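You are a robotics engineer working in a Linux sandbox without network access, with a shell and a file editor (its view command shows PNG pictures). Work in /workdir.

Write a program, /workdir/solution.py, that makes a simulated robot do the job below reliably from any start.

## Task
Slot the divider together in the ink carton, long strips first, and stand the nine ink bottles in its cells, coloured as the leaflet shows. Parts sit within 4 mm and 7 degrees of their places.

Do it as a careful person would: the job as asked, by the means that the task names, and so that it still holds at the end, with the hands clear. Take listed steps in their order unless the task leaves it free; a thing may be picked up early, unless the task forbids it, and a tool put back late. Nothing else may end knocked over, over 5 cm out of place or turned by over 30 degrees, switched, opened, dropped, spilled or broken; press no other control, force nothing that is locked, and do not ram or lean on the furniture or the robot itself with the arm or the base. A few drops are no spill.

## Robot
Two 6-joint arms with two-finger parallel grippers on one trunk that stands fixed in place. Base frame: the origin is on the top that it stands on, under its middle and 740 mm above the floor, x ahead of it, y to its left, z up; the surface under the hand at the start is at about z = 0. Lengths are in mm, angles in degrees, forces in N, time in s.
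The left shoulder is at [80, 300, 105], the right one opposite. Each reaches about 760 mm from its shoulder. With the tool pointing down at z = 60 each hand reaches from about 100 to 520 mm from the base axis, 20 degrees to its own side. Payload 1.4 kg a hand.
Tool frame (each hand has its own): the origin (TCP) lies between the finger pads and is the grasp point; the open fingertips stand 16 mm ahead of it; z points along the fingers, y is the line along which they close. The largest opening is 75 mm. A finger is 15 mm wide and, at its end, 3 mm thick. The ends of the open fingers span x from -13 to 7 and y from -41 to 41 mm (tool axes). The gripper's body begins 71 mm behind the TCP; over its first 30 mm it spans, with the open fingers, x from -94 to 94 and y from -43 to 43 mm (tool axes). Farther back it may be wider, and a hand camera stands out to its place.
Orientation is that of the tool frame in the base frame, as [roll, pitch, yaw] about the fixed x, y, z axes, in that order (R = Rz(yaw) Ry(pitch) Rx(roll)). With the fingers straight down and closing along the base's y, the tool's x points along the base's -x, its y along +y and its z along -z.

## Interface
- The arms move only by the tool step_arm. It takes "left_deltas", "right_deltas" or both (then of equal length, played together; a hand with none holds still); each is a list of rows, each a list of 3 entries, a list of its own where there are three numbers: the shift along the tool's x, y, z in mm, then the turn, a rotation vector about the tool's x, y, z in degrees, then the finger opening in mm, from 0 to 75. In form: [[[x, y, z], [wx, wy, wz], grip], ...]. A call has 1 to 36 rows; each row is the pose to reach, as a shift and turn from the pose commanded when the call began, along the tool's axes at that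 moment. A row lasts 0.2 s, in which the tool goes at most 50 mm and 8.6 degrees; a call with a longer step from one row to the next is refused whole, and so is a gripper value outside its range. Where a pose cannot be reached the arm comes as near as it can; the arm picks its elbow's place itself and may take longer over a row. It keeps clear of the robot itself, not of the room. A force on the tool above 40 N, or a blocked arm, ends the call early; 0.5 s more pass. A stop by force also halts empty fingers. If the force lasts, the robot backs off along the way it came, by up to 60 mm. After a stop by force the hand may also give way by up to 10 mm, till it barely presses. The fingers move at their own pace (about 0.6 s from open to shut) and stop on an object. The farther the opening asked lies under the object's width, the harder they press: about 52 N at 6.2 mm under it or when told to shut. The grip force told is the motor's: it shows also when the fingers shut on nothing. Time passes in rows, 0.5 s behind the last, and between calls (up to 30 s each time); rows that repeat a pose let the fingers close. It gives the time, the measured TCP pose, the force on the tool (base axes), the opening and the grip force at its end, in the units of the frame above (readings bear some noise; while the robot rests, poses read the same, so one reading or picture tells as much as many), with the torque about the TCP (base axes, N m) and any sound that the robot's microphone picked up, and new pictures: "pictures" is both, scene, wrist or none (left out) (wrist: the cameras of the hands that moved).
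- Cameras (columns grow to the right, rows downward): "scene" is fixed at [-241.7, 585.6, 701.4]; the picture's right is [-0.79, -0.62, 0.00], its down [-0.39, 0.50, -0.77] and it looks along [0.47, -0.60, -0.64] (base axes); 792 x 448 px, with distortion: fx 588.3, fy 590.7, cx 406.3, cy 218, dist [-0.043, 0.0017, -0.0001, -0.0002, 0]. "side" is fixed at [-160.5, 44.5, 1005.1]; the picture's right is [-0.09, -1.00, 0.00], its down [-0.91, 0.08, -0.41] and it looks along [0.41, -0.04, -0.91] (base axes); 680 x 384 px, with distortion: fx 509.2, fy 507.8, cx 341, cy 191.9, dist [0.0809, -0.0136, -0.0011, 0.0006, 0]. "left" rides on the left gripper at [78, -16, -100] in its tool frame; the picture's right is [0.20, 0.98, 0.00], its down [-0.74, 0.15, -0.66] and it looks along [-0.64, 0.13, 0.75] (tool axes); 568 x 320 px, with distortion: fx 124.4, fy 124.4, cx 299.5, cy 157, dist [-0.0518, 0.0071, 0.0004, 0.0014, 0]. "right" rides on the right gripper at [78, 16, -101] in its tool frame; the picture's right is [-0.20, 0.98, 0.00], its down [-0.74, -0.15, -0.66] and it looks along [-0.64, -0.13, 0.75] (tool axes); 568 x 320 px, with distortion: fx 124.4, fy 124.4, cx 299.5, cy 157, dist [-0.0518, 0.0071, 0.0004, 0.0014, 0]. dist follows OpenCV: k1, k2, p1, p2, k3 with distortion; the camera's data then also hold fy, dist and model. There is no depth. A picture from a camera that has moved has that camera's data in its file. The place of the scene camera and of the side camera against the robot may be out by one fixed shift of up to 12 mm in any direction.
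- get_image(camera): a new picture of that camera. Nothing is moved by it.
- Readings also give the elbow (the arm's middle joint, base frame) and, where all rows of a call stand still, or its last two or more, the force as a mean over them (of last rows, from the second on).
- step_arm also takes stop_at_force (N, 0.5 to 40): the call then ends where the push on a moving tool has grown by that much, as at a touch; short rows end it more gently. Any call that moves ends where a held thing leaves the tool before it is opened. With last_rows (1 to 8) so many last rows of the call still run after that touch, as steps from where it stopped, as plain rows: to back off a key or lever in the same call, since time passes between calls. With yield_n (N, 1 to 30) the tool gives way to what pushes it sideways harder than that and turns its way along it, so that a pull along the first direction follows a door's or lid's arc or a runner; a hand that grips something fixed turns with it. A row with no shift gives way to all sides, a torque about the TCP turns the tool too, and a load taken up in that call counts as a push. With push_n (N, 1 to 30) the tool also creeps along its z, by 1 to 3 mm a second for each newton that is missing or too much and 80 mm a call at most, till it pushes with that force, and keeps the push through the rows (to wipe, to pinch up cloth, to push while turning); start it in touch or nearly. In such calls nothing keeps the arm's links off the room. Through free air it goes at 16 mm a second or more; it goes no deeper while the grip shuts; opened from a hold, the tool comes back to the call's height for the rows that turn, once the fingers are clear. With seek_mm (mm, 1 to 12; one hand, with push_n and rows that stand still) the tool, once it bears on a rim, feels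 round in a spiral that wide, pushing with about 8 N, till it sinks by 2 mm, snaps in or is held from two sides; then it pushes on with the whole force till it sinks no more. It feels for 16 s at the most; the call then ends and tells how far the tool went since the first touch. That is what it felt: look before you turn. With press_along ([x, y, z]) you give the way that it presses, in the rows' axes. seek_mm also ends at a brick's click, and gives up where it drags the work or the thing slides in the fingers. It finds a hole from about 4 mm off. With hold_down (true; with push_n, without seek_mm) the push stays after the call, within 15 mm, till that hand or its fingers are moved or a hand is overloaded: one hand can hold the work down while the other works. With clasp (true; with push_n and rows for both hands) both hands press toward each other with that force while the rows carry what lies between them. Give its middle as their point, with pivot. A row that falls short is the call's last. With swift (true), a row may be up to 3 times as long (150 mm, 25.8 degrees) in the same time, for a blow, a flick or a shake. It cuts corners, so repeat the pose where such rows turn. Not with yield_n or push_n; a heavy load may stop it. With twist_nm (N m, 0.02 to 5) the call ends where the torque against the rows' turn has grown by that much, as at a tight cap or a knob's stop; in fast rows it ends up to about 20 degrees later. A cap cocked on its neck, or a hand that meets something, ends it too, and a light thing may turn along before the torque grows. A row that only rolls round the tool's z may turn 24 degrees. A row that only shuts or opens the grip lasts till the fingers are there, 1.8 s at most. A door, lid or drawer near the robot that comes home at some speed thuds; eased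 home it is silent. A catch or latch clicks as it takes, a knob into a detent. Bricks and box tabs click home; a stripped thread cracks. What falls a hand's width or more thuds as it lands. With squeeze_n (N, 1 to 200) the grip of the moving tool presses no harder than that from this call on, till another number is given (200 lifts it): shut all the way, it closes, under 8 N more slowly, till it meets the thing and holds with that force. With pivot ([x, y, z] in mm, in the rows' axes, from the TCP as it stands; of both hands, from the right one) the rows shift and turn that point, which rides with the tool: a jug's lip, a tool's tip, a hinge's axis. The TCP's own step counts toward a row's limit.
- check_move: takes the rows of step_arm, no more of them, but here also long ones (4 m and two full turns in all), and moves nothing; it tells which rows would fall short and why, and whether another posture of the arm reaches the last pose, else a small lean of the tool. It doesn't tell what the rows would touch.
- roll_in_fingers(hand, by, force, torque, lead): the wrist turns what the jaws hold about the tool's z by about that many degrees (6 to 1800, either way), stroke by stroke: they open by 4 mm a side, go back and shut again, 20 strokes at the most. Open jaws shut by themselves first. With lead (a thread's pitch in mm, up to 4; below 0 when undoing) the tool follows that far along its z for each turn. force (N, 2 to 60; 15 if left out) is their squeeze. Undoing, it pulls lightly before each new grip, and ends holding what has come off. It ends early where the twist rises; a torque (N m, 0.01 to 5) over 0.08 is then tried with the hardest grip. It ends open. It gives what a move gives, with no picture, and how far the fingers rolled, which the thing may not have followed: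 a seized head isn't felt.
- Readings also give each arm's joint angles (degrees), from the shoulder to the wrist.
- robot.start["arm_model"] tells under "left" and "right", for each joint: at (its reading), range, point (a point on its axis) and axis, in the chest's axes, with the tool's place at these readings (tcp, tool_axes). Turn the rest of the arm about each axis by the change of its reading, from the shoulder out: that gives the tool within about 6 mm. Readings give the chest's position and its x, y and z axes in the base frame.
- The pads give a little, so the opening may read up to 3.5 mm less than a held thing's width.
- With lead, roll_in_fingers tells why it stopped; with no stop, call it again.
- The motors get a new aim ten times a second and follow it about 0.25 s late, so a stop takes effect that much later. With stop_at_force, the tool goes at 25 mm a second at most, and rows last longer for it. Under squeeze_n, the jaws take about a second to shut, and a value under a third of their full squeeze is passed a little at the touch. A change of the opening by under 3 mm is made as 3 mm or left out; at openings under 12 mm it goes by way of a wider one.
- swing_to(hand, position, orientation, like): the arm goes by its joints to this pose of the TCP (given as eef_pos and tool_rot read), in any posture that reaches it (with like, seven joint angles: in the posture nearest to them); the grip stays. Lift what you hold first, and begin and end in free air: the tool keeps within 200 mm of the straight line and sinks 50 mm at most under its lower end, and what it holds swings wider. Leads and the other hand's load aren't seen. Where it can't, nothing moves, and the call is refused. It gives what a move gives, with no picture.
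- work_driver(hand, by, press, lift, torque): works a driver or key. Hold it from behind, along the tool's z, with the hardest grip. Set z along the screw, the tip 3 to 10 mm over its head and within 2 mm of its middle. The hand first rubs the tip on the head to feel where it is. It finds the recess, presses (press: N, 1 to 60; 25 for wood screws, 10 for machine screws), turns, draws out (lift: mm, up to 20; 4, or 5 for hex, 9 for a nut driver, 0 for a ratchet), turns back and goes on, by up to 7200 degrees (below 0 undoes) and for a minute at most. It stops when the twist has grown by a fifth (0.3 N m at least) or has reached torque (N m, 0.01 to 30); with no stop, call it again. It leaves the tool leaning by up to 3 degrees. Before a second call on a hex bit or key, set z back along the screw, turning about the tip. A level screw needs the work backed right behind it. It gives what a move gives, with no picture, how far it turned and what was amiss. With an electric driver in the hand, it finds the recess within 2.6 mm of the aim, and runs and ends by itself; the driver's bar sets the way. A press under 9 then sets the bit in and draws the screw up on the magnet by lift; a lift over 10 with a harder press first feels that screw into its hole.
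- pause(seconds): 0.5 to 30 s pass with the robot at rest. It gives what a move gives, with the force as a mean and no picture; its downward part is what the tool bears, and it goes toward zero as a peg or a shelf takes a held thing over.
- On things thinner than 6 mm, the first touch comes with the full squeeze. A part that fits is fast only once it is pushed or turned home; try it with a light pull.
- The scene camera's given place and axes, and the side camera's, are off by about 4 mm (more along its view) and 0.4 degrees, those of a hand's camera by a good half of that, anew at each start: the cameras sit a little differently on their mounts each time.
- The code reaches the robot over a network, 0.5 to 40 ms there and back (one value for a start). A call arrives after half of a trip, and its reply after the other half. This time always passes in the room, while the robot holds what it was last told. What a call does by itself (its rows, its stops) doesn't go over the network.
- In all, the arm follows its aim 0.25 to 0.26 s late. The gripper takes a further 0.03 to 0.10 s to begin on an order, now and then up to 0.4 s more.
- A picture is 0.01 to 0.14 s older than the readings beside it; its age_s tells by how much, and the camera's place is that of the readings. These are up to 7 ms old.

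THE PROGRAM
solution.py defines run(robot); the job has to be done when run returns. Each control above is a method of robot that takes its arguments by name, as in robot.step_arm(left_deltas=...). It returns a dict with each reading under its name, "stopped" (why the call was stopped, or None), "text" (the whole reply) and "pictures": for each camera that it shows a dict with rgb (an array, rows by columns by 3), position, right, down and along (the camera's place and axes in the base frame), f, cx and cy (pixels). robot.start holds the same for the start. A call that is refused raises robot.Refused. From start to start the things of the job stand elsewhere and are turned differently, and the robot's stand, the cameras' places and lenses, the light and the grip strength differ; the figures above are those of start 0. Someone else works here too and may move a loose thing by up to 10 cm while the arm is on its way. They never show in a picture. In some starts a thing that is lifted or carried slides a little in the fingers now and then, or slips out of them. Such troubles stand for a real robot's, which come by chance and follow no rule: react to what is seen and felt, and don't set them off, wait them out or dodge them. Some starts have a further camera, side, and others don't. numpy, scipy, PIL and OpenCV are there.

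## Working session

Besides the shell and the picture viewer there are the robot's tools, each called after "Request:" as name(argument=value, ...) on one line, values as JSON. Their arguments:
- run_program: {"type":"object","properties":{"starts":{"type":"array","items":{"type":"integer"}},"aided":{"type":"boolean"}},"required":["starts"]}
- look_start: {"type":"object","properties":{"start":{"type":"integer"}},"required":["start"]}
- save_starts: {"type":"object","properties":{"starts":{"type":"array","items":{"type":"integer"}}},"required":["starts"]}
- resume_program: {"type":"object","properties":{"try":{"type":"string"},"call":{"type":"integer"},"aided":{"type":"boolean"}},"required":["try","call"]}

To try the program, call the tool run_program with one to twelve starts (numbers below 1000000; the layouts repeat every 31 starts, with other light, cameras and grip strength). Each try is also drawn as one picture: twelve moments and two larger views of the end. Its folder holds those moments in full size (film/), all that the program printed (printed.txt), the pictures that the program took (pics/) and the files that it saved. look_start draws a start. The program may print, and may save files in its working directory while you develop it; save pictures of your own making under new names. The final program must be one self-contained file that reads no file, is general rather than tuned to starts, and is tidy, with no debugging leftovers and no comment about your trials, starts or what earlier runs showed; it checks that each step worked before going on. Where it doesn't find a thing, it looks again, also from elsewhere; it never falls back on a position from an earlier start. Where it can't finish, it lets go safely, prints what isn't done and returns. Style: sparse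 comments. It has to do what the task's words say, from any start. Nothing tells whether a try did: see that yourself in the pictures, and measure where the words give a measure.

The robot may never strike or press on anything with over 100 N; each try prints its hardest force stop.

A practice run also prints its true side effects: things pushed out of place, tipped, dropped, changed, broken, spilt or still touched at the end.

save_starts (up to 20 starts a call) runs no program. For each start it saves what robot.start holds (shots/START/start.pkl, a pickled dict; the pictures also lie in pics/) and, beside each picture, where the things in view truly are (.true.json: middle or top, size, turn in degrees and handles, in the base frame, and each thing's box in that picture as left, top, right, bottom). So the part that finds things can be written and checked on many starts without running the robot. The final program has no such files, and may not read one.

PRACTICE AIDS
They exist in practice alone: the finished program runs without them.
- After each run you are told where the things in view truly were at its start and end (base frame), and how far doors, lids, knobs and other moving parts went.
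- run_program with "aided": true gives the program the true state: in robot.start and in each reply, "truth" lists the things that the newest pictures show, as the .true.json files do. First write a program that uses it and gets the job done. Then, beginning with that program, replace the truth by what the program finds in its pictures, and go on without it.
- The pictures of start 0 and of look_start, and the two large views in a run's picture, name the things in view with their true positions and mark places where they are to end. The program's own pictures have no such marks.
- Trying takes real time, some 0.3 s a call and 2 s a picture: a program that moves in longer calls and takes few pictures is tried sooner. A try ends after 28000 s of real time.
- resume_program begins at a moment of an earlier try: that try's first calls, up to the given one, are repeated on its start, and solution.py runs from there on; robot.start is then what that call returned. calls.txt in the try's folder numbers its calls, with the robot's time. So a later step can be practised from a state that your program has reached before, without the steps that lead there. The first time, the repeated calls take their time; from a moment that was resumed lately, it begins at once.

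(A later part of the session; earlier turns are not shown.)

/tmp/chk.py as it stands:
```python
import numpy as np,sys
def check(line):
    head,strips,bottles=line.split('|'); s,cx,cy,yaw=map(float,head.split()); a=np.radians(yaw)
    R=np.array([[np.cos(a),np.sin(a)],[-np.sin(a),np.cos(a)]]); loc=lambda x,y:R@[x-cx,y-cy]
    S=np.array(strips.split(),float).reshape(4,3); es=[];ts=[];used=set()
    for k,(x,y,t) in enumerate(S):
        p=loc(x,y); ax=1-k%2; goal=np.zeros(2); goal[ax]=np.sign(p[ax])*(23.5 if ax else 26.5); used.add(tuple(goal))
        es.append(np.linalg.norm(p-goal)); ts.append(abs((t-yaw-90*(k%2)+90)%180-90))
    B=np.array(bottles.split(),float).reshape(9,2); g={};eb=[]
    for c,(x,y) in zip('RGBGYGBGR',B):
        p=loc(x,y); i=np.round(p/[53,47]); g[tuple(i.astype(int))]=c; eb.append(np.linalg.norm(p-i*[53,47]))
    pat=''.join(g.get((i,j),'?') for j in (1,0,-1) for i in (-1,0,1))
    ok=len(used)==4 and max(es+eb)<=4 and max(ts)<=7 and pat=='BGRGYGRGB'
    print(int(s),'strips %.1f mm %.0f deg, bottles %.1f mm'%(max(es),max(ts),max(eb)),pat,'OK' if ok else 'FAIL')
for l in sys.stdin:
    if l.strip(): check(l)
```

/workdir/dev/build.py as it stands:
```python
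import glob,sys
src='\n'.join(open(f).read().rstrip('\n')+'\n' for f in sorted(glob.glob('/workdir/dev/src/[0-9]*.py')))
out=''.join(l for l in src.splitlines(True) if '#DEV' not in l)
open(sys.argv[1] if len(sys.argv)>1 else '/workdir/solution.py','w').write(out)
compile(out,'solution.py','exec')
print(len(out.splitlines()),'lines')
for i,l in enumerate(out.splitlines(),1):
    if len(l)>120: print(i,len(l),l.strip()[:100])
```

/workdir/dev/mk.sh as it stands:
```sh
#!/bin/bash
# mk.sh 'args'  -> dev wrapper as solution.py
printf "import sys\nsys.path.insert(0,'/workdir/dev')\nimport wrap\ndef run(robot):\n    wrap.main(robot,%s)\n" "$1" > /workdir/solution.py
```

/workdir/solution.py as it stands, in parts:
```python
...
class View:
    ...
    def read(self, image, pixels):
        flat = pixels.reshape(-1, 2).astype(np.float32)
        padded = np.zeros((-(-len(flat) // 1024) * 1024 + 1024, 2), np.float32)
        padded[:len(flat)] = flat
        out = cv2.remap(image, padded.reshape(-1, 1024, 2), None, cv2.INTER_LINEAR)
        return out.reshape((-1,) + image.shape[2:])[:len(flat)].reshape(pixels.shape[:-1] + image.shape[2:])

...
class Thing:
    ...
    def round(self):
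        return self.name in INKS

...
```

```bash
cd /workdir; for d in shots/*; do [ -f $d/pics/000_side.png ] || echo -n "$d "; done; echo; cat dev/wrap.py | cut -c1-200; for r in runs/0[2-5]*; do [ -f $r/pics/006_scene.png ] && [ ! -f $r/pics/007_side.png ] && echo -n "$(basename $r) "; done
```

```text
"""Development wrapper: logs what the job does."""
import lib,pickle,time,os,traceback
from lib import *
DROP=[None]; CFG={}; T0=time.time(); N=[0]; MOVES=[]; VIEWS=[]; TRUTH=[None]; FITS=[]
F=open('trace.txt','w',buffering=1)
def P(*a): print('%4.0f'%(time.time()-T0),*a,file=F)
class Spy:
    def __init__(s,robot,noside=False):
        s._r=robot; s.start=dict(robot.start); s.Refused=robot.Refused; s.n=0
        if noside: s.start['pictures']={k:v for k,v in robot.start['pictures'].items() if k!='side'}
    def __getattr__(s,k):
        f=getattr(s._r,k)
        def g(**kw):
            if k=='step_arm' and DROP[0] is not None:
                key=[x for x in kw if x.endswith('_deltas')][0]; rows=kw[key]
                if DROP[0]<len(rows)*0.2:
                    i=max(int(DROP[0]/0.2),0); DROP[0]=None
                    rows=[[a,b,50.0 if j>=i else c] for j,(a,b,c) in enumerate(rows[:i+2])]
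                    f(**{**kw,key:rows}); r=dict(f(**{key:[[[0,0,0],[0,0,0],0.0]]},pictures='none')); s.n+=2; s.reply=r
                    r['stopped']='FORCED: the held thing left the tool'; P('   call',s.n,'STOPPED',r['stopped']); return r
                DROP[0]-=len(rows)*0.2+0.5
            r=f(**kw); s.n+=1; s.reply=r
            if r.get('truth'): TRUTH[0]=r['truth']
            if r.get('stopped'): P('   call',s.n,'STOPPED',r['stopped'])
            for line in r['text'].split('\n'):
                if 'sound' in line or 'heard' in line: P('   call',s.n,line)
            return r
        return g
def hook(cls,name,after=None,before=None):
    f=getattr(cls,name)
    def g(self,*a,**k):
        if before: before(self,*a,**k)
        try: r=f(self,*a,**k)
        except Failed as e:
            pass
            raise
        if after: after(self,r,*a,**k)
        return r
    setattr(cls,name,g)
def fmt(v): return ' '.join('%.1f'%x for x in v)
def force(arm):
    r=arm.robot.reply; return np.array(r.get(arm.name+'_wrist_force',[0,0,0]))
def after_follow(arm,r,path,pace,learn=False,**k):
    MOVES.append((arm.name,*arm.log,arm.aim.copy(),arm.joints.copy(),arm.posture,arm.lag.copy(),force(arm),pace))
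    e=between(arm.tool(arm.log[1]),arm.frame); R=arm.frame[:3,:3]
    P('      go#%d rows %d err %s | %s F %s'%(arm.robot.n,arm.log[4],fmt(R@e[:3]),fmt(np.degrees(arm.posture-arm.log[1])),fmt(force(arm))))
hook(Arm,'follow',after_follow)
hook(Arm,'steer',lambda s,r,goal,carried,tol,**k:P('    steer %.1f'%r,fmt(show6(between(goal,s.frame@carried)))))
hook(Arm,'set_grip',lambda s,r,*a,**k:P('    grip',a,s.opening))
def after_scene_look(sc,view,eye):
    N[0]+=1; view.n=N[0]; VIEWS.append((view.n,view.eye.name,cv2.imencode('.png',view.rgb.astype(np.uint8))[1].tobytes(),view.focal,view.centre,view.dist,view.frame.copy(),TRUTH[0]))
hook(Scene,'look',after_scene_look)
def keep(view,tag,model,frame,extra=None):
    FITS.append((view.n,tag,model,frame,list(view.in_front),extra))
def after_look(job,view):
    if job.held and job.tracker is not CFG.get('tracker'):
        CFG['tracker']=job.tracker; DROP[0]=None
        if CFG['rng'].random()<CFG.get('drops' if job.held.width>CARD else 'strip_drops',0) and CFG.get('most',9)>0:
            CFG['most']=CFG.get('most',9)-1; DROP[0]=CFG['rng'].uniform(*CFG.get('when',(1.0,7.0))); P('DROP in %.1f s'%DROP[0])
    if job.held:
        m,c,fr,fro=job.last; d=show6(between(c,job.arm.mount@fr))
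        P('  pic %d held %.2f'%(view.n,m),fmt(d),'w',job.arm.opening,'SLID' if abs(d).max()>2.5 or m<0.6 else '')
        front=view.in_front; view.in_front=fro; keep(view,'held',job.held.model,fr,inverse(job.arm.mount)@c); view.in_front=front
    else: keep(view,'none',Model(),np.eye(4)) if 0 else None
hook(Job,'look',after_look)
def after_locate(job,view,thing,*a,**k):
    r=job.out
    f,s=job.scene.last
    rel=fmt(show6(between(thing.frame,job.arm.frame@job.carried)))
    if TRUTH[0] and thing.name=='carton':
        c=[t for t in TRUTH[0] if t['name']=='ink carton']; o=[t for t in TRUTH[0] if 'divider' in t['name'] or 'bottle' in t['name']]
        if c and o:
            C=on_table(*c[0]['centre'][:2],thing.value[2]+wrapped(c[0]['yaw']*DEG-thing.value[2],np.pi))
            mid=apply(inverse(thing.frame)@job.arm.frame@job.carried,[0,0,39.5*(job.held is not None and job.held.width>CARD)])
            t=min(o,key=lambda t:np.linalg.norm(apply(inverse(C),t['centre'])-mid))
            if job.held: rel+=' | true-est '+fmt(apply(inverse(C),t['centre'])-mid)+' tilt %d'%t['tilt']
            else: rel=' '.join('%s(%s)%d'%(t['name'][0],fmt(apply(inverse(C),t['centre'])),t['tilt']) for t in o if (abs(apply(inverse(C),t['centre']))<90).all() and ('divider' in t['name'] or t['tilt
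    P('  pic %d %s out %.1f sup %.2f n %d surp %.0f at'%(view.n,thing.name,r,f.support,f.count,s),fmt(thing.value*[1,1,1/DEG,1,1/DEG][:len(thing.value)]),'| rel',rel)
    job.scene.prepare(view,thing); keep(view,thing.name,thing.model,f.frame)
hook(Job,'check',after_locate)
def after_plan(job,p,kind,*a):
    c=inverse(p.carried)
    P('PLAN',kind.name.split()[0],type(p.part.kind).__name__[6:],'call',job.scene.robot.n,p.arm.name,'cost %.1f tilt %.0f x %.0f'%(p.cost,np.degrees(np.arctan2(c[0,2],-c[2,2])),c[0,3]),'pick %.0f plac
hook(Job,'choose',after_plan)
hook(Job,'make_room',lambda job,p:p and P('NOTE make room',p.arm.name,'cost %.1f'%p.cost,fmt(job.scene.carton.value),'->',fmt(p.place.holder.value)))
_replan=Job.replan
def replan(job,*a):
    r=_replan(job,*a); P('NOTE replan firm',job.firm,'to',r.holder.name,fmt(r.holder.value)); return r
Job.replan=replan
_firm=Bottle.firm
def firm(k,pinch):
    if CFG.get('loose',0)>0 and type(k) is Bottle and CFG['looks']==1 and CFG['rng'].random()<0.3: CFG['loose']-=1; P('NOTE forced loose'); CFG['is_loose']=True
    CFG['looks']+=1
    return _firm(k,pinch) and not CFG.get('is_loose')
hook(Job,'grip',lambda *a:CFG.update(looks=0,is_loose=False))
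Bottle.firm=firm
lib.NOTE=lambda t:P('NOTE',t)
hook(Strip,'astray',lambda k,r,view,frame:P('CHECK',r is not None,'pic',view.n,'%.2f'%zigzag(view,k.span,frame)[0],'off',r))
def after_shows(k,r,view,frame):
    f=fit(view,SeatedBottleModel(k.ink),frame,np.diag(limits((3,2,4),(1,1,0.01))**2)); P('CHECK',r is not None,'pic',view.n,'%.2f'%f.support,f.count,fmt(between(frame,f.frame)[:3]),'off',r is not None
hook(Bottle,'astray',after_shows)
hook(Strip,'leans',lambda k,r,view,frame:P('    leans?',r,'pic',view.n,[np.round(zigzag(view,k.span,frame@pose(y*EY)),2).tolist() for y in (-7,0,7)]))
hook(Job,'centre',before=lambda job,k,seat,off:P('NOTE centre',fmt(off)))
_check=Job.check
def check(job,thing,leeway,may_be_hidden=False):
    if thing is job.scene.carton and job.held and job.filled==6 and not may_be_hidden and CFG.get('blind',0)>0:
        CFG['blind']-=1; P('NOTE forced blind'); job.scene.locate=lambda *a:False
    try: return _check(job,thing,leeway,may_be_hidden)
    finally: job.scene.__dict__.pop('locate',None)
Job.check=check
_ft=Scene.fit_thing
def fit_thing(sc,view,thing,start,spread):
    r=_ft(sc,view,thing,start,spread); f=r[0]
    if thing.name=='carton' and f.count and (f.support<0.7 or r[1]>15 or spread is not sc.spread or thing.lost):
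        P('        FIT pic',view.n,view.eye.name,'moved' if spread is not sc.spread else 'tight','sup %.2f n %d surp %.0f'%(f.support,f.count,r[1]),'from',fmt(start*[1,1,1/DEG]),'to',fmt((thing.value+
    return r
Scene.fit_thing=fit_thing
def after_survey(job,r,*a):
    sc=job.scene
    P('SURVEY',sc.carton.value*[1,1,1/DEG],sc.stand.value*[1,1,1/DEG],sc.leaflet[:2,3],[(''.join(c[0] for c in k),round(float(v),1)) for k,v in sc.charts.items()],' '.join('%s%d(%.0f,%.0f%s)%.2f'%(b.n
    if sc.upset:
        T={}
        for v in VIEWS[-len(sc.views):]:
            for t in v[-1] or []:
                if 'bottle' in t['name'] and (t['tilt']>3 or t['centre'][2]>45): T[(t['name'][0],*np.round(t['centre'][:2],-1))]=t
        P('TRUE fallen',*['%s(%s)t%d'%(t['name'][0],fmt(t['centre']),t['tilt']) for t in T.values()])
hook(Job,'survey',after_survey)
def dump(job,*a,**k):
    import copy
    sc=job.scene
    STATES.append((N[0],sc.robot.n,dict(arms=[(a.value,a.mount.copy(),a.joints,a.play) for a in sc.arms],things=[(t.name,t.value,t.score) for t in sc.things],views=[v.n for v in sc.views],cams=[c.valu
STATES=[]
hook(Job,'choose',before=dump)
hook(Job,'depths',lambda job,r,*a:P('    depths',fmt(r)))
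hook(Scene,'fallen',lambda sc,r,view,ink,place:r and P('      fallen? pic',view.n,ink,fmt(r.value*[1,1,1/DEG,1,1/DEG]),'%.2f'%r.score))
hook(Job,'settle',lambda job,r,*a:P('    settled',fmt(r)))
hook(Job,'lower',lambda job,r,*a:P('    lowered to',fmt((job.arm.frame@job.carried)[:3,3])))
_goals=Job.goals
def goals(job,kind,target):
    G=_goals(job,kind,target)
    if CFG.get('drag',0)>0 and len(G)>1 and job.parts(G[2][0]) and not job.held:
        CFG['drag']-=1; return G[2:3]+G
    return G
Job.goals=goals
def report():
    T=TRUTH[0] and [v[-1] for v in VIEWS if v[-1] and any(t['name']=='ink carton' for t in v[-1])]
    if not T: return
    T=T[-1]; c=[t for t in T if t['name']=='ink carton'][0]; C=on_table(*c['centre'][:2],c['yaw']*DEG); out=[]
    for key,places in (('long',[s[:3,3] for s in STRIP_SEATS[:2]]),('short',[s[:3,3] for s in STRIP_SEATS[2:]]),('bottle',[s[:3,3]+39.5*EZ for s in CELLS])):
        e=[(min(np.linalg.norm(apply(inverse(C),t['centre'])-p) for p in places),t['tilt']) for t in T if key in t['name']]
        if e: out.append('%s %d: %.1f mm %d deg'%(key,len(e),*np.max(e,0)))
    print('worst',' | '.join(out)); P('WORST',*out)
def main(robot,body=None,noside=False,**cfg):
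    CFG.update(cfg,rng=np.random.default_rng(int(np.asarray(robot.start['pictures']['scene']['rgb'],int).sum())))
    spy=Spy(robot,noside)
    try: (body or lib.run)(spy)
    except Exception: P(traceback.format_exc()); print(traceback.format_exc().strip().split('\n')[-1][:200])
    finally:
        report()
        pickle.dump(STATES,open('states.pkl','wb')); pickle.dump(MOVES,open('moves.pkl','wb'))
        FITS[:]=[(n,t,(m.__class__.__name__,m.solids[0].hue,getattr(m,'lines',None),[tuple(s) for s in m.solids]),fr,[tuple(s) for s in fs],e) for n,t,m,fr,fs,e in FITS]
        pickle.dump((VIEWS,FITS),open('views.pkl','wb')); P('END'); print('real time %.0f s, %d pictures, %d MB'%(time.time()-T0,N[0],__import__('resource').getrusage(0).ru_maxrss/1024))
def strips_only(robot,count=4):
    job=Job(robot); scene=job.scene
    try:
        for (size,_),seat in list(zip(STAND_SLOTS,STRIP_SEATS))[:count]:
            job.put(Strip(size),seat); job.strips.append((size,seat)); scene.carton.model=carton_model(job.strips)
    except Stuck as e: print('FAILED',e)
    job.clear_away()
020_start33 020_start35 020_start37 020_start38 020_start39 020_start43 020_start45 020_start47 
```

```bash
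cd /workdir/dev; python - <<'E'
s=open('wrap.py').read()
a="[(''.join(c[0] for c in k),round(float(v),1)) for k,v in sc.charts.items()]"
assert a in s
open('wrap.py','w').write(s.replace(a,"''.join(c[0] for c in job.chart),sc.inks.max(1).round(1),np.sort(sc.inks,1)[:,-2].max().round(2)"))
E
./mk.sh "noside=True"; cat ../solution.py
```

```text
import sys
sys.path.insert(0,'/workdir/dev')
import wrap
def run(robot):
    wrap.main(robot,noside=True)
```

Request:
run_program(starts=[834,208,258,52,828,478])

```text
start 834: the program ran to its end; ended at 879 s after 625 calls; force stops 0; side effects: none; picture: runs/053_start834/film.png
truly, at the start (base frame, mm): ink carton middle [414.0, -388.0, 25.0], turned 177.0 degrees; long divider strip middle [261.0, -140.0, 33.0], turned -79.0 degrees; short divider strip middle [347.0, -123.0, 33.0], turned -79.0 degrees; long divider strip middle [304.0, -131.0, 33.0], turned -79.0 degrees; short divider strip middle [390.0, -114.0, 33.0], turned -79.0 degrees; red ink bottle middle [110.0, -511.0, 40.0], turned -149.0 degrees; green ink bottle middle [273.0, -361.0, 40.0], turned -49.0 degrees; blue ink bottle middle [296.0, -691.0, 40.0], turned 57.0 degrees; green ink bottle middle [409.0, -527.0, 40.0], turned -78.0 degrees; yellow ink bottle middle [357.0, -614.0, 40.0], turned -77.0 degrees; green ink bottle middle [149.0, -364.0, 40.0], turned 92.0 degrees; blue ink bottle middle [265.0, -272.0, 40.0], turned 148.0 degrees; green ink bottle middle [478.0, -539.0, 40.0], turned 69.0 degrees; red ink bottle middle [225.0, -572.0, 40.0], turned 174.0 degrees; blue plug middle [404.0, 238.0, 7.0], turned -90.0 degrees; blue plug middle [404.0, 152.0, 7.0], turned -90.0 degrees
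truly, at the end (base frame, mm): ink carton middle [406.0, -379.0, 25.0], turned 177.0 degrees; long divider strip middle [405.0, -402.0, 25.0], turned 177.0 degrees; short divider strip middle [380.0, -377.0, 25.0], turned 86.0 degrees; long divider strip middle [408.0, -356.0, 25.0], turned 177.0 degrees; short divider strip middle [432.0, -380.0, 25.0], turned 86.0 degrees; red ink bottle middle [350.0, -421.0, 43.0], turned -124.0 degrees; green ink bottle middle [409.0, -333.0, 43.0], turned -37.0 degrees; blue ink bottle middle [457.0, -430.0, 43.0], turned 114.0 degrees; green ink bottle middle [355.0, -376.0, 43.0], turned -54.0 degrees; yellow ink bottle middle [405.0, -379.0, 43.0], turned -33.0 degrees; green ink bottle middle [402.0, -425.0, 43.0], turned 118.0 degrees; blue ink bottle middle [356.0, -331.0, 43.0], turned 146.0 degrees; green ink bottle middle [456.0, -382.0, 43.0], turned 97.0 degrees; red ink bottle middle [461.0, -336.0, 43.0], turned -127.0 degrees; blue lead middle [291.0, 195.0, 3.0]; blue plug middle [404.0, 238.0, 7.0], turned -90.0 degrees
Done: the divider is built and the nine bottles stand in their cells.
real time 1156 s, 202 pictures, 368 MB

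start 208: the program ran to its end; ended at 966 s after 670 calls; force stops 0; side effects: none; picture: runs/053_start208/film.png
truly, at the start (base frame, mm): ink carton middle [318.0, 159.0, 25.0], turned 178.0 degrees; long divider strip middle [218.0, 364.0, 33.0], turned -102.0 degrees; short divider strip middle [304.0, 346.0, 33.0], turned -102.0 degrees; long divider strip middle [261.0, 355.0, 33.0], turned -102.0 degrees; short divider strip middle [347.0, 337.0, 33.0], turned -102.0 degrees; red ink bottle middle [236.0, -153.0, 40.0], turned -73.0 degrees; green ink bottle middle [156.0, 40.0, 40.0], turned -70.0 degrees; blue ink bottle middle [482.0, -139.0, 40.0], turned 4.0 degrees; green ink bottle middle [384.0, -1.0, 40.0], turned 8.0 degrees; yellow ink bottle middle [251.0, 15.0, 40.0], turned -13.0 degrees; green ink bottle middle [162.0, 179.0, 40.0], turned -1.0 degrees; blue ink bottle middle [251.0, -223.0, 40.0], turned 138.0 degrees; green ink bottle middle [276.0, -76.0, 40.0], turned 68.0 degrees; red ink bottle middle [94.0, -72.0, 40.0], turned 0.0 degrees; strip stand middle [283.0, 350.0, 11.0], turned -102.0 degrees; ink carton leaflet middle [542.0, 157.0, 133.0], turned -91.0 degrees
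truly, at the end (base frame, mm): ink carton middle [316.0, 176.0, 25.0], turned -178.0 degrees; long divider strip middle [316.0, 153.0, 25.0], turned -178.0 degrees; short divider strip middle [290.0, 175.0, 25.0], turned 91.0 degrees; long divider strip middle [315.0, 199.0, 25.0], turned -177.0 degrees; short divider strip middle [342.0, 177.0, 25.0], turned 92.0 degrees; red ink bottle middle [264.0, 129.0, 43.0], turned -55.0 degrees; green ink bottle middle [316.0, 129.0, 43.0], turned -38.0 degrees; blue ink bottle middle [263.0, 222.0, 43.0], turned 52.0 degrees; green ink bottle middle [264.0, 174.0, 43.0], turned -4.0 degrees; yellow ink bottle middle [315.0, 176.0, 43.0], turned 7.0 degrees; green ink bottle middle [314.0, 222.0, 43.0], turned 16.0 degrees; blue ink bottle middle [369.0, 132.0, 43.0], turned -173.0 degrees; green ink bottle middle [368.0, 177.0, 43.0], turned 72.0 degrees; red ink bottle middle [366.0, 225.0, 43.0], turned 93.0 degrees; strip stand middle [283.0, 350.0, 11.0], turned -102.0 degrees; red plug middle [303.0, 502.0, 7.0], turned -90.0 degrees
Done: the divider is built and the nine bottles stand in their cells.
real time 1302 s, 226 pictures, 398 MB

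start 258: the program ran to its end; ended at 775 s after 531 calls; force stops 0; side effects: none; picture: runs/053_start258/film.png
truly, at the start (base frame, mm): ink carton middle [316.0, -272.0, 25.0], turned -89.0 degrees; long divider strip middle [313.0, -28.0, 33.0], turned -99.0 degrees; short divider strip middle [400.0, -42.0, 33.0], turned -99.0 degrees; long divider strip middle [357.0, -35.0, 33.0], turned -99.0 degrees; short divider strip middle [443.0, -49.0, 33.0], turned -99.0 degrees; red ink bottle middle [484.0, -421.0, 40.0], turned -85.0 degrees; green ink bottle middle [102.0, -503.0, 40.0], turned 11.0 degrees; blue ink bottle middle [189.0, -304.0, 40.0], turned -111.0 degrees; green ink bottle middle [482.0, -284.0, 40.0], turned 114.0 degrees; yellow ink bottle middle [346.0, -567.0, 40.0], turned -37.0 degrees; green ink bottle middle [232.0, -119.0, 40.0], turned -179.0 degrees; blue ink bottle middle [191.0, -504.0, 40.0], turned -145.0 degrees; green ink bottle middle [427.0, -543.0, 40.0], turned 148.0 degrees; red ink bottle middle [315.0, -489.0, 40.0], turned -8.0 degrees; blue plug middle [404.0, 252.0, 7.0], turned -90.0 degrees; blue plug middle [404.0, 338.0, 7.0], turned -90.0 degrees
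truly, at the end (base frame, mm): ink carton middle [301.0, -274.0, 25.0], turned -84.0 degrees; long divider strip middle [324.0, -273.0, 25.0], turned -83.0 degrees; short divider strip middle [303.0, -301.0, 25.0], turned -174.0 degrees; long divider strip middle [277.0, -277.0, 25.0], turned -83.0 degrees; short divider strip middle [298.0, -249.0, 25.0], turned -175.0 degrees; red ink bottle middle [351.0, -323.0, 43.0], turned -63.0 degrees; green ink bottle middle [347.0, -270.0, 43.0], turned 94.0 degrees; blue ink bottle middle [260.0, -333.0, 43.0], turned -86.0 degrees; green ink bottle middle [306.0, -328.0, 43.0], turned 107.0 degrees; yellow ink bottle middle [299.0, -273.0, 43.0], turned 1.0 degrees; green ink bottle middle [255.0, -280.0, 43.0], turned 145.0 degrees; blue ink bottle middle [341.0, -217.0, 43.0], turned -105.0 degrees; green ink bottle middle [294.0, -222.0, 43.0], turned -174.0 degrees; red ink bottle middle [248.0, -225.0, 43.0], turned 30.0 degrees; blue lead middle [291.0, 295.0, 3.0]; blue plug middle [404.0, 338.0, 7.0], turned -90.0 degrees
Done: the divider is built and the nine bottles stand in their cells.
real time 1011 s, 179 pictures, 378 MB

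start 52: the program ran to its end; ended at 782 s after 532 calls; force stops 0; side effects: none; picture: runs/053_start52/film.png
truly, at the start (base frame, mm): ink carton middle [398.0, -243.0, 25.0], turned -90.0 degrees; long divider strip middle [270.0, 15.0, 33.0], turned -127.0 degrees; short divider strip middle [340.0, -38.0, 33.0], turned -127.0 degrees; long divider strip middle [305.0, -11.0, 33.0], turned -127.0 degrees; short divider strip middle [375.0, -65.0, 33.0], turned -127.0 degrees; red ink bottle middle [384.0, -454.0, 40.0], turned 36.0 degrees; green ink bottle middle [290.0, -401.0, 40.0], turned -94.0 degrees; blue ink bottle middle [166.0, -597.0, 40.0], turned -18.0 degrees; green ink bottle middle [431.0, -376.0, 40.0], turned 78.0 degrees; yellow ink bottle middle [446.0, -537.0, 40.0], turned -154.0 degrees; green ink bottle middle [216.0, -208.0, 40.0], turned -25.0 degrees; blue ink bottle middle [222.0, -365.0, 40.0], turned 177.0 degrees; green ink bottle middle [508.0, -461.0, 40.0], turned -9.0 degrees; red ink bottle middle [422.0, -610.0, 40.0], turned 178.0 degrees; blue plug middle [404.0, 338.0, 7.0], turned -90.0 degrees; blue plug middle [404.0, 252.0, 7.0], turned -90.0 degrees
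truly, at the end (base frame, mm): ink carton middle [396.0, -245.0, 25.0], turned -93.0 degrees; long divider strip middle [373.0, -245.0, 25.0], turned -94.0 degrees; short divider strip middle [398.0, -219.0, 25.0], turned 177.0 degrees; long divider strip middle [419.0, -246.0, 25.0], turned -93.0 degrees; short divider strip middle [394.0, -272.0, 25.0], turned 178.0 degrees; red ink bottle middle [439.0, -299.0, 43.0], turned 63.0 degrees; green ink bottle middle [394.0, -298.0, 43.0], turned -67.0 degrees; blue ink bottle middle [346.0, -296.0, 43.0], turned 71.0 degrees; green ink bottle middle [443.0, -246.0, 43.0], turned 105.0 degrees; yellow ink bottle middle [396.0, -245.0, 43.0], turned -109.0 degrees; green ink bottle middle [399.0, -192.0, 43.0], turned -65.0 degrees; blue ink bottle middle [446.0, -194.0, 43.0], turned -125.0 degrees; green ink bottle middle [350.0, -242.0, 43.0], turned 17.0 degrees; red ink bottle middle [352.0, -191.0, 43.0], turned -109.0 degrees; blue lead middle [291.0, 295.0, 3.0]; blue plug middle [404.0, 338.0, 7.0], turned -90.0 degrees
Done: the divider is built and the nine bottles stand in their cells.
real time 1066 s, 185 pictures, 377 MB

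start 828: the program ran to its end; ended at 874 s after 589 calls; force stops 0; side effects: none; picture: runs/053_start828/film.png
truly, at the start (base frame, mm): ink carton middle [318.0, 159.0, 25.0], turned 178.0 degrees; long divider strip middle [218.0, 364.0, 33.0], turned -102.0 degrees; short divider strip middle [304.0, 346.0, 33.0], turned -102.0 degrees; long divider strip middle [261.0, 355.0, 33.0], turned -102.0 degrees; short divider strip middle [347.0, 337.0, 33.0], turned -102.0 degrees; red ink bottle middle [236.0, -153.0, 40.0], turned -73.0 degrees; green ink bottle middle [156.0, 40.0, 40.0], turned -70.0 degrees; blue ink bottle middle [482.0, -139.0, 40.0], turned 4.0 degrees; green ink bottle middle [384.0, -1.0, 40.0], turned 8.0 degrees; yellow ink bottle middle [251.0, 15.0, 40.0], turned -13.0 degrees; green ink bottle middle [162.0, 179.0, 40.0], turned -1.0 degrees; blue ink bottle middle [251.0, -223.0, 40.0], turned 138.0 degrees; green ink bottle middle [276.0, -76.0, 40.0], turned 68.0 degrees; red ink bottle middle [94.0, -72.0, 40.0], turned 0.0 degrees; strip stand middle [283.0, 350.0, 11.0], turned -102.0 degrees; ink carton leaflet middle [542.0, 157.0, 133.0], turned -91.0 degrees
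truly, at the end (base frame, mm): ink carton middle [316.0, 183.0, 25.0], turned -178.0 degrees; long divider strip middle [318.0, 160.0, 25.0], turned -179.0 degrees; short divider strip middle [291.0, 183.0, 25.0], turned 92.0 degrees; long divider strip middle [316.0, 207.0, 25.0], turned -178.0 degrees; short divider strip middle [344.0, 184.0, 25.0], turned 92.0 degrees; red ink bottle middle [267.0, 134.0, 43.0], turned -53.0 degrees; green ink bottle middle [368.0, 186.0, 43.0], turned -36.0 degrees; blue ink bottle middle [262.0, 228.0, 43.0], turned 52.0 degrees; green ink bottle middle [261.0, 181.0, 43.0], turned 11.0 degrees; yellow ink bottle middle [316.0, 183.0, 43.0], turned 8.0 degrees; green ink bottle middle [313.0, 230.0, 43.0], turned 2.0 degrees; blue ink bottle middle [371.0, 139.0, 43.0], turned 158.0 degrees; green ink bottle middle [317.0, 137.0, 43.0], turned 86.0 degrees; red ink bottle middle [367.0, 232.0, 43.0], turned 96.0 degrees; strip stand middle [284.0, 350.0, 11.0], turned -102.0 degrees; red plug middle [303.0, 502.0, 7.0], turned -90.0 degrees
Done: the divider is built and the nine bottles stand in their cells.
real time 1146 s, 199 pictures, 383 MB

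start 478: the program ran to its end; ended at 930 s after 663 calls; force stops 0; side effects: none; picture: runs/053_start478/film.png
truly, at the start (base frame, mm): ink carton middle [408.0, -355.0, 25.0], turned 83.0 degrees; long divider strip middle [240.0, 3.0, 33.0], turned -106.0 degrees; short divider strip middle [325.0, -22.0, 33.0], turned -106.0 degrees; long divider strip middle [283.0, -10.0, 33.0], turned -106.0 degrees; short divider strip middle [367.0, -34.0, 33.0], turned -106.0 degrees; red ink bottle middle [622.0, -580.0, 40.0], turned 1.0 degrees; green ink bottle middle [209.0, -332.0, 40.0], turned -64.0 degrees; blue ink bottle middle [128.0, -428.0, 40.0], turned -137.0 degrees; green ink bottle middle [510.0, -137.0, 40.0], turned 142.0 degrees; yellow ink bottle middle [508.0, -616.0, 40.0], turned 92.0 degrees; green ink bottle middle [211.0, -230.0, 40.0], turned -179.0 degrees; blue ink bottle middle [219.0, -148.0, 40.0], turned -46.0 degrees; green ink bottle middle [409.0, -186.0, 40.0], turned 64.0 degrees; red ink bottle middle [209.0, -476.0, 40.0], turned 145.0 degrees; blue plug middle [404.0, 252.0, 7.0], turned -90.0 degrees; blue plug middle [404.0, 338.0, 7.0], turned -90.0 degrees
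truly, at the end (base frame, mm): ink carton middle [390.0, -339.0, 25.0], turned 86.0 degrees; long divider strip middle [413.0, -341.0, 25.0], turned -92.0 degrees; short divider strip middle [388.0, -366.0, 25.0], turned 175.0 degrees; long divider strip middle [366.0, -337.0, 25.0], turned 86.0 degrees; short divider strip middle [391.0, -312.0, 25.0], turned 175.0 degrees; red ink bottle middle [433.0, -397.0, 43.0], turned 56.0 degrees; green ink bottle middle [385.0, -392.0, 43.0], turned -39.0 degrees; blue ink bottle middle [438.0, -288.0, 43.0], turned -142.0 degrees; green ink bottle middle [436.0, -343.0, 43.0], turned 106.0 degrees; yellow ink bottle middle [388.0, -340.0, 43.0], turned 119.0 degrees; green ink bottle middle [393.0, -285.0, 43.0], turned -166.0 degrees; blue ink bottle middle [339.0, -388.0, 43.0], turned -94.0 degrees; green ink bottle middle [344.0, -336.0, 43.0], turned 43.0 degrees; red ink bottle middle [347.0, -283.0, 43.0], turned -173.0 degrees; blue lead middle [291.0, 295.0, 3.0]; blue plug middle [404.0, 338.0, 7.0], turned -90.0 degrees
Done: the divider is built and the nine bottles stand in their cells.
real time 1237 s, 214 pictures, 379 MB
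```

```bash
cd /workdir/dev; python build.py; cp ../solution.py final_v6.py; cmp ../solution.py /tmp/cand.py && echo "same as candidate"; head -12 ../solution.py; grep -c "DEV\|import wrap" ../solution.py; python /tmp/chk.py <<'E'
834 406 -379 177|405 -402 177 380 -377 86 408 -356 177 432 -380 86|350 -421 409 -333 457 -430 355 -376 405 -379 402 -425 356 -331 456 -382 461 -336
208 316 176 -178|316 153 -178 290 175 91 315 199 -177 342 177 92|264 129 316 129 263 222 264 174 315 176 314 222 369 132 368 177 366 225
258 301 -274 -84|324 -273 -83 303 -301 -174 277 -277 -83 298 -249 -175|351 -323 347 -270 260 -333 306 -328 299 -273 255 -280 341 -217 294 -222 248 -225
52 396 -245 -93|373 -245 -94 398 -219 177 419 -246 -93 394 -272 178|439 -299 394 -298 346 -296 443 -246 396 -245 399 -192 446 -194 350 -242 352 -191
828 316 183 -178|318 160 -179 291 183 92 316 207 -178 344 184 92|267 134 368 186 262 228 261 181 316 183 313 230 371 139 317 137 367 232
478 390 -339 86|413 -341 -92 388 -366 175 366 -337 86 391 -312 175|433 -397 385 -392 438 -288 436 -343 388 -340 393 -285 339 -388 344 -336 347 -283
E
cd ../runs; for d in 053_*; do echo $d; grep "SURVEY" $d/trace.txt | cut -c1-190; grep -c "STOPPED" $d/trace.txt; done; ls -d 052* 2>/dev/null; ls | sed 's/.*start//' | sort -n | uniq | awk '$1>=850 && $1<1000' | tr '\n' ' '
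```

```text
2162 lines
same as candidate
"""Builds the divider in the ink carton and stands the nine bottles in it as the leaflet shows.

The fixed cameras give rough places. Every grasp and every insertion is then steered by fitting
models of the parts to the hand camera's picture. Units are mm and radians.
"""
import contextlib
import functools
import itertools
from collections import Counter, defaultdict, namedtuple

import cv2
import numpy as np
0
834 strips 0.9 mm 1 deg, bottles 2.9 mm BGRGYGRGB OK
208 strips 1.0 mm 1 deg, bottles 2.0 mm BGRGYGRGB OK
258 strips 1.5 mm 1 deg, bottles 2.6 mm BGRGYGRGB OK
52 strips 1.3 mm 1 deg, bottles 1.8 mm BGRGYGRGB OK
828 strips 1.7 mm 1 deg, bottles 2.3 mm BGRGYGRGB OK
478 strips 1.0 mm 2 deg, bottles 2.9 mm BGRGYGRGB OK
053_start208
 139 SURVEY [308.8  165.4   -0.87] [ 271.58  356.25 -101.06] [441.92 165.12] bgrgygrgb [0.9 0.9 0.9 0.9 0.8 0.8 1.  0.9 0.9] 0.0 g2(152,184)0.88 b2(476,-131)0.88 b2(247,-218)0.92 r2(88,-71)0
0
053_start258
 154 SURVEY [ 333.71 -256.99   93.43] [386.34 -19.7  -96.73] [ 579.84 -224.64] bgrgygrgb [3.6 3.5 3.3 3.5 3.3 3.5 3.3 3.5 3.5] 0.0 r2(508,-398)0.91 g2(244,-106)0.90 g2(500,-261)0.89 r2(342,-
0
053_start478
 168 SURVEY [ 418.7  -354.12   82.82] [314.62 -15.48  74.38] [ 577.28 -211.2 ] bgrgygrgb [2.5 2.6 2.5 2.6 2.3 2.4 2.7 2.5 2.5] 0.0 r2(634,-579)0.85 g2(219,-331)0.89 g2(520,-136)0.83 g2(420,-
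0
053_start52
 146 SURVEY [ 402.28 -244.04  -90.19] [ 329.21  -24.65 -127.83] [ 528.   -201.92] bgrgygrgb [3.6 3.5 3.3 3.7 3.3 3.5 3.7 3.5 3.5] 0.0 r2(387,-456)0.87 g2(510,-462)0.83 g2(221,-208)0.88 g2(29
0
053_start828
 151 SURVEY [310.2  165.05  -0.94] [ 272.76  356.09 -101.13] [441.92 164.8 ] bgrgygrgb [1.8 1.8 1.8 1.8 1.6 1.8 1.7 1.8 1.7] 0.0 r2(232,-149)0.90 r2(89,-70)0.91 b2(477,-132)0.91 b2(248,-218)
0
053_start834
 158 SURVEY [ 406.47 -389.12   -2.99] [ 319.06 -127.67  -78.81] [ 558.4  -432.64] bgrgygrgb [2.2 2.4 2.3 2.4 2.4 2.5 2.5 1.4 1.4] 0.0 r2(102,-513)0.91 g2(472,-541)0.80 g2(402,-530)0.82 g2(14
0
```

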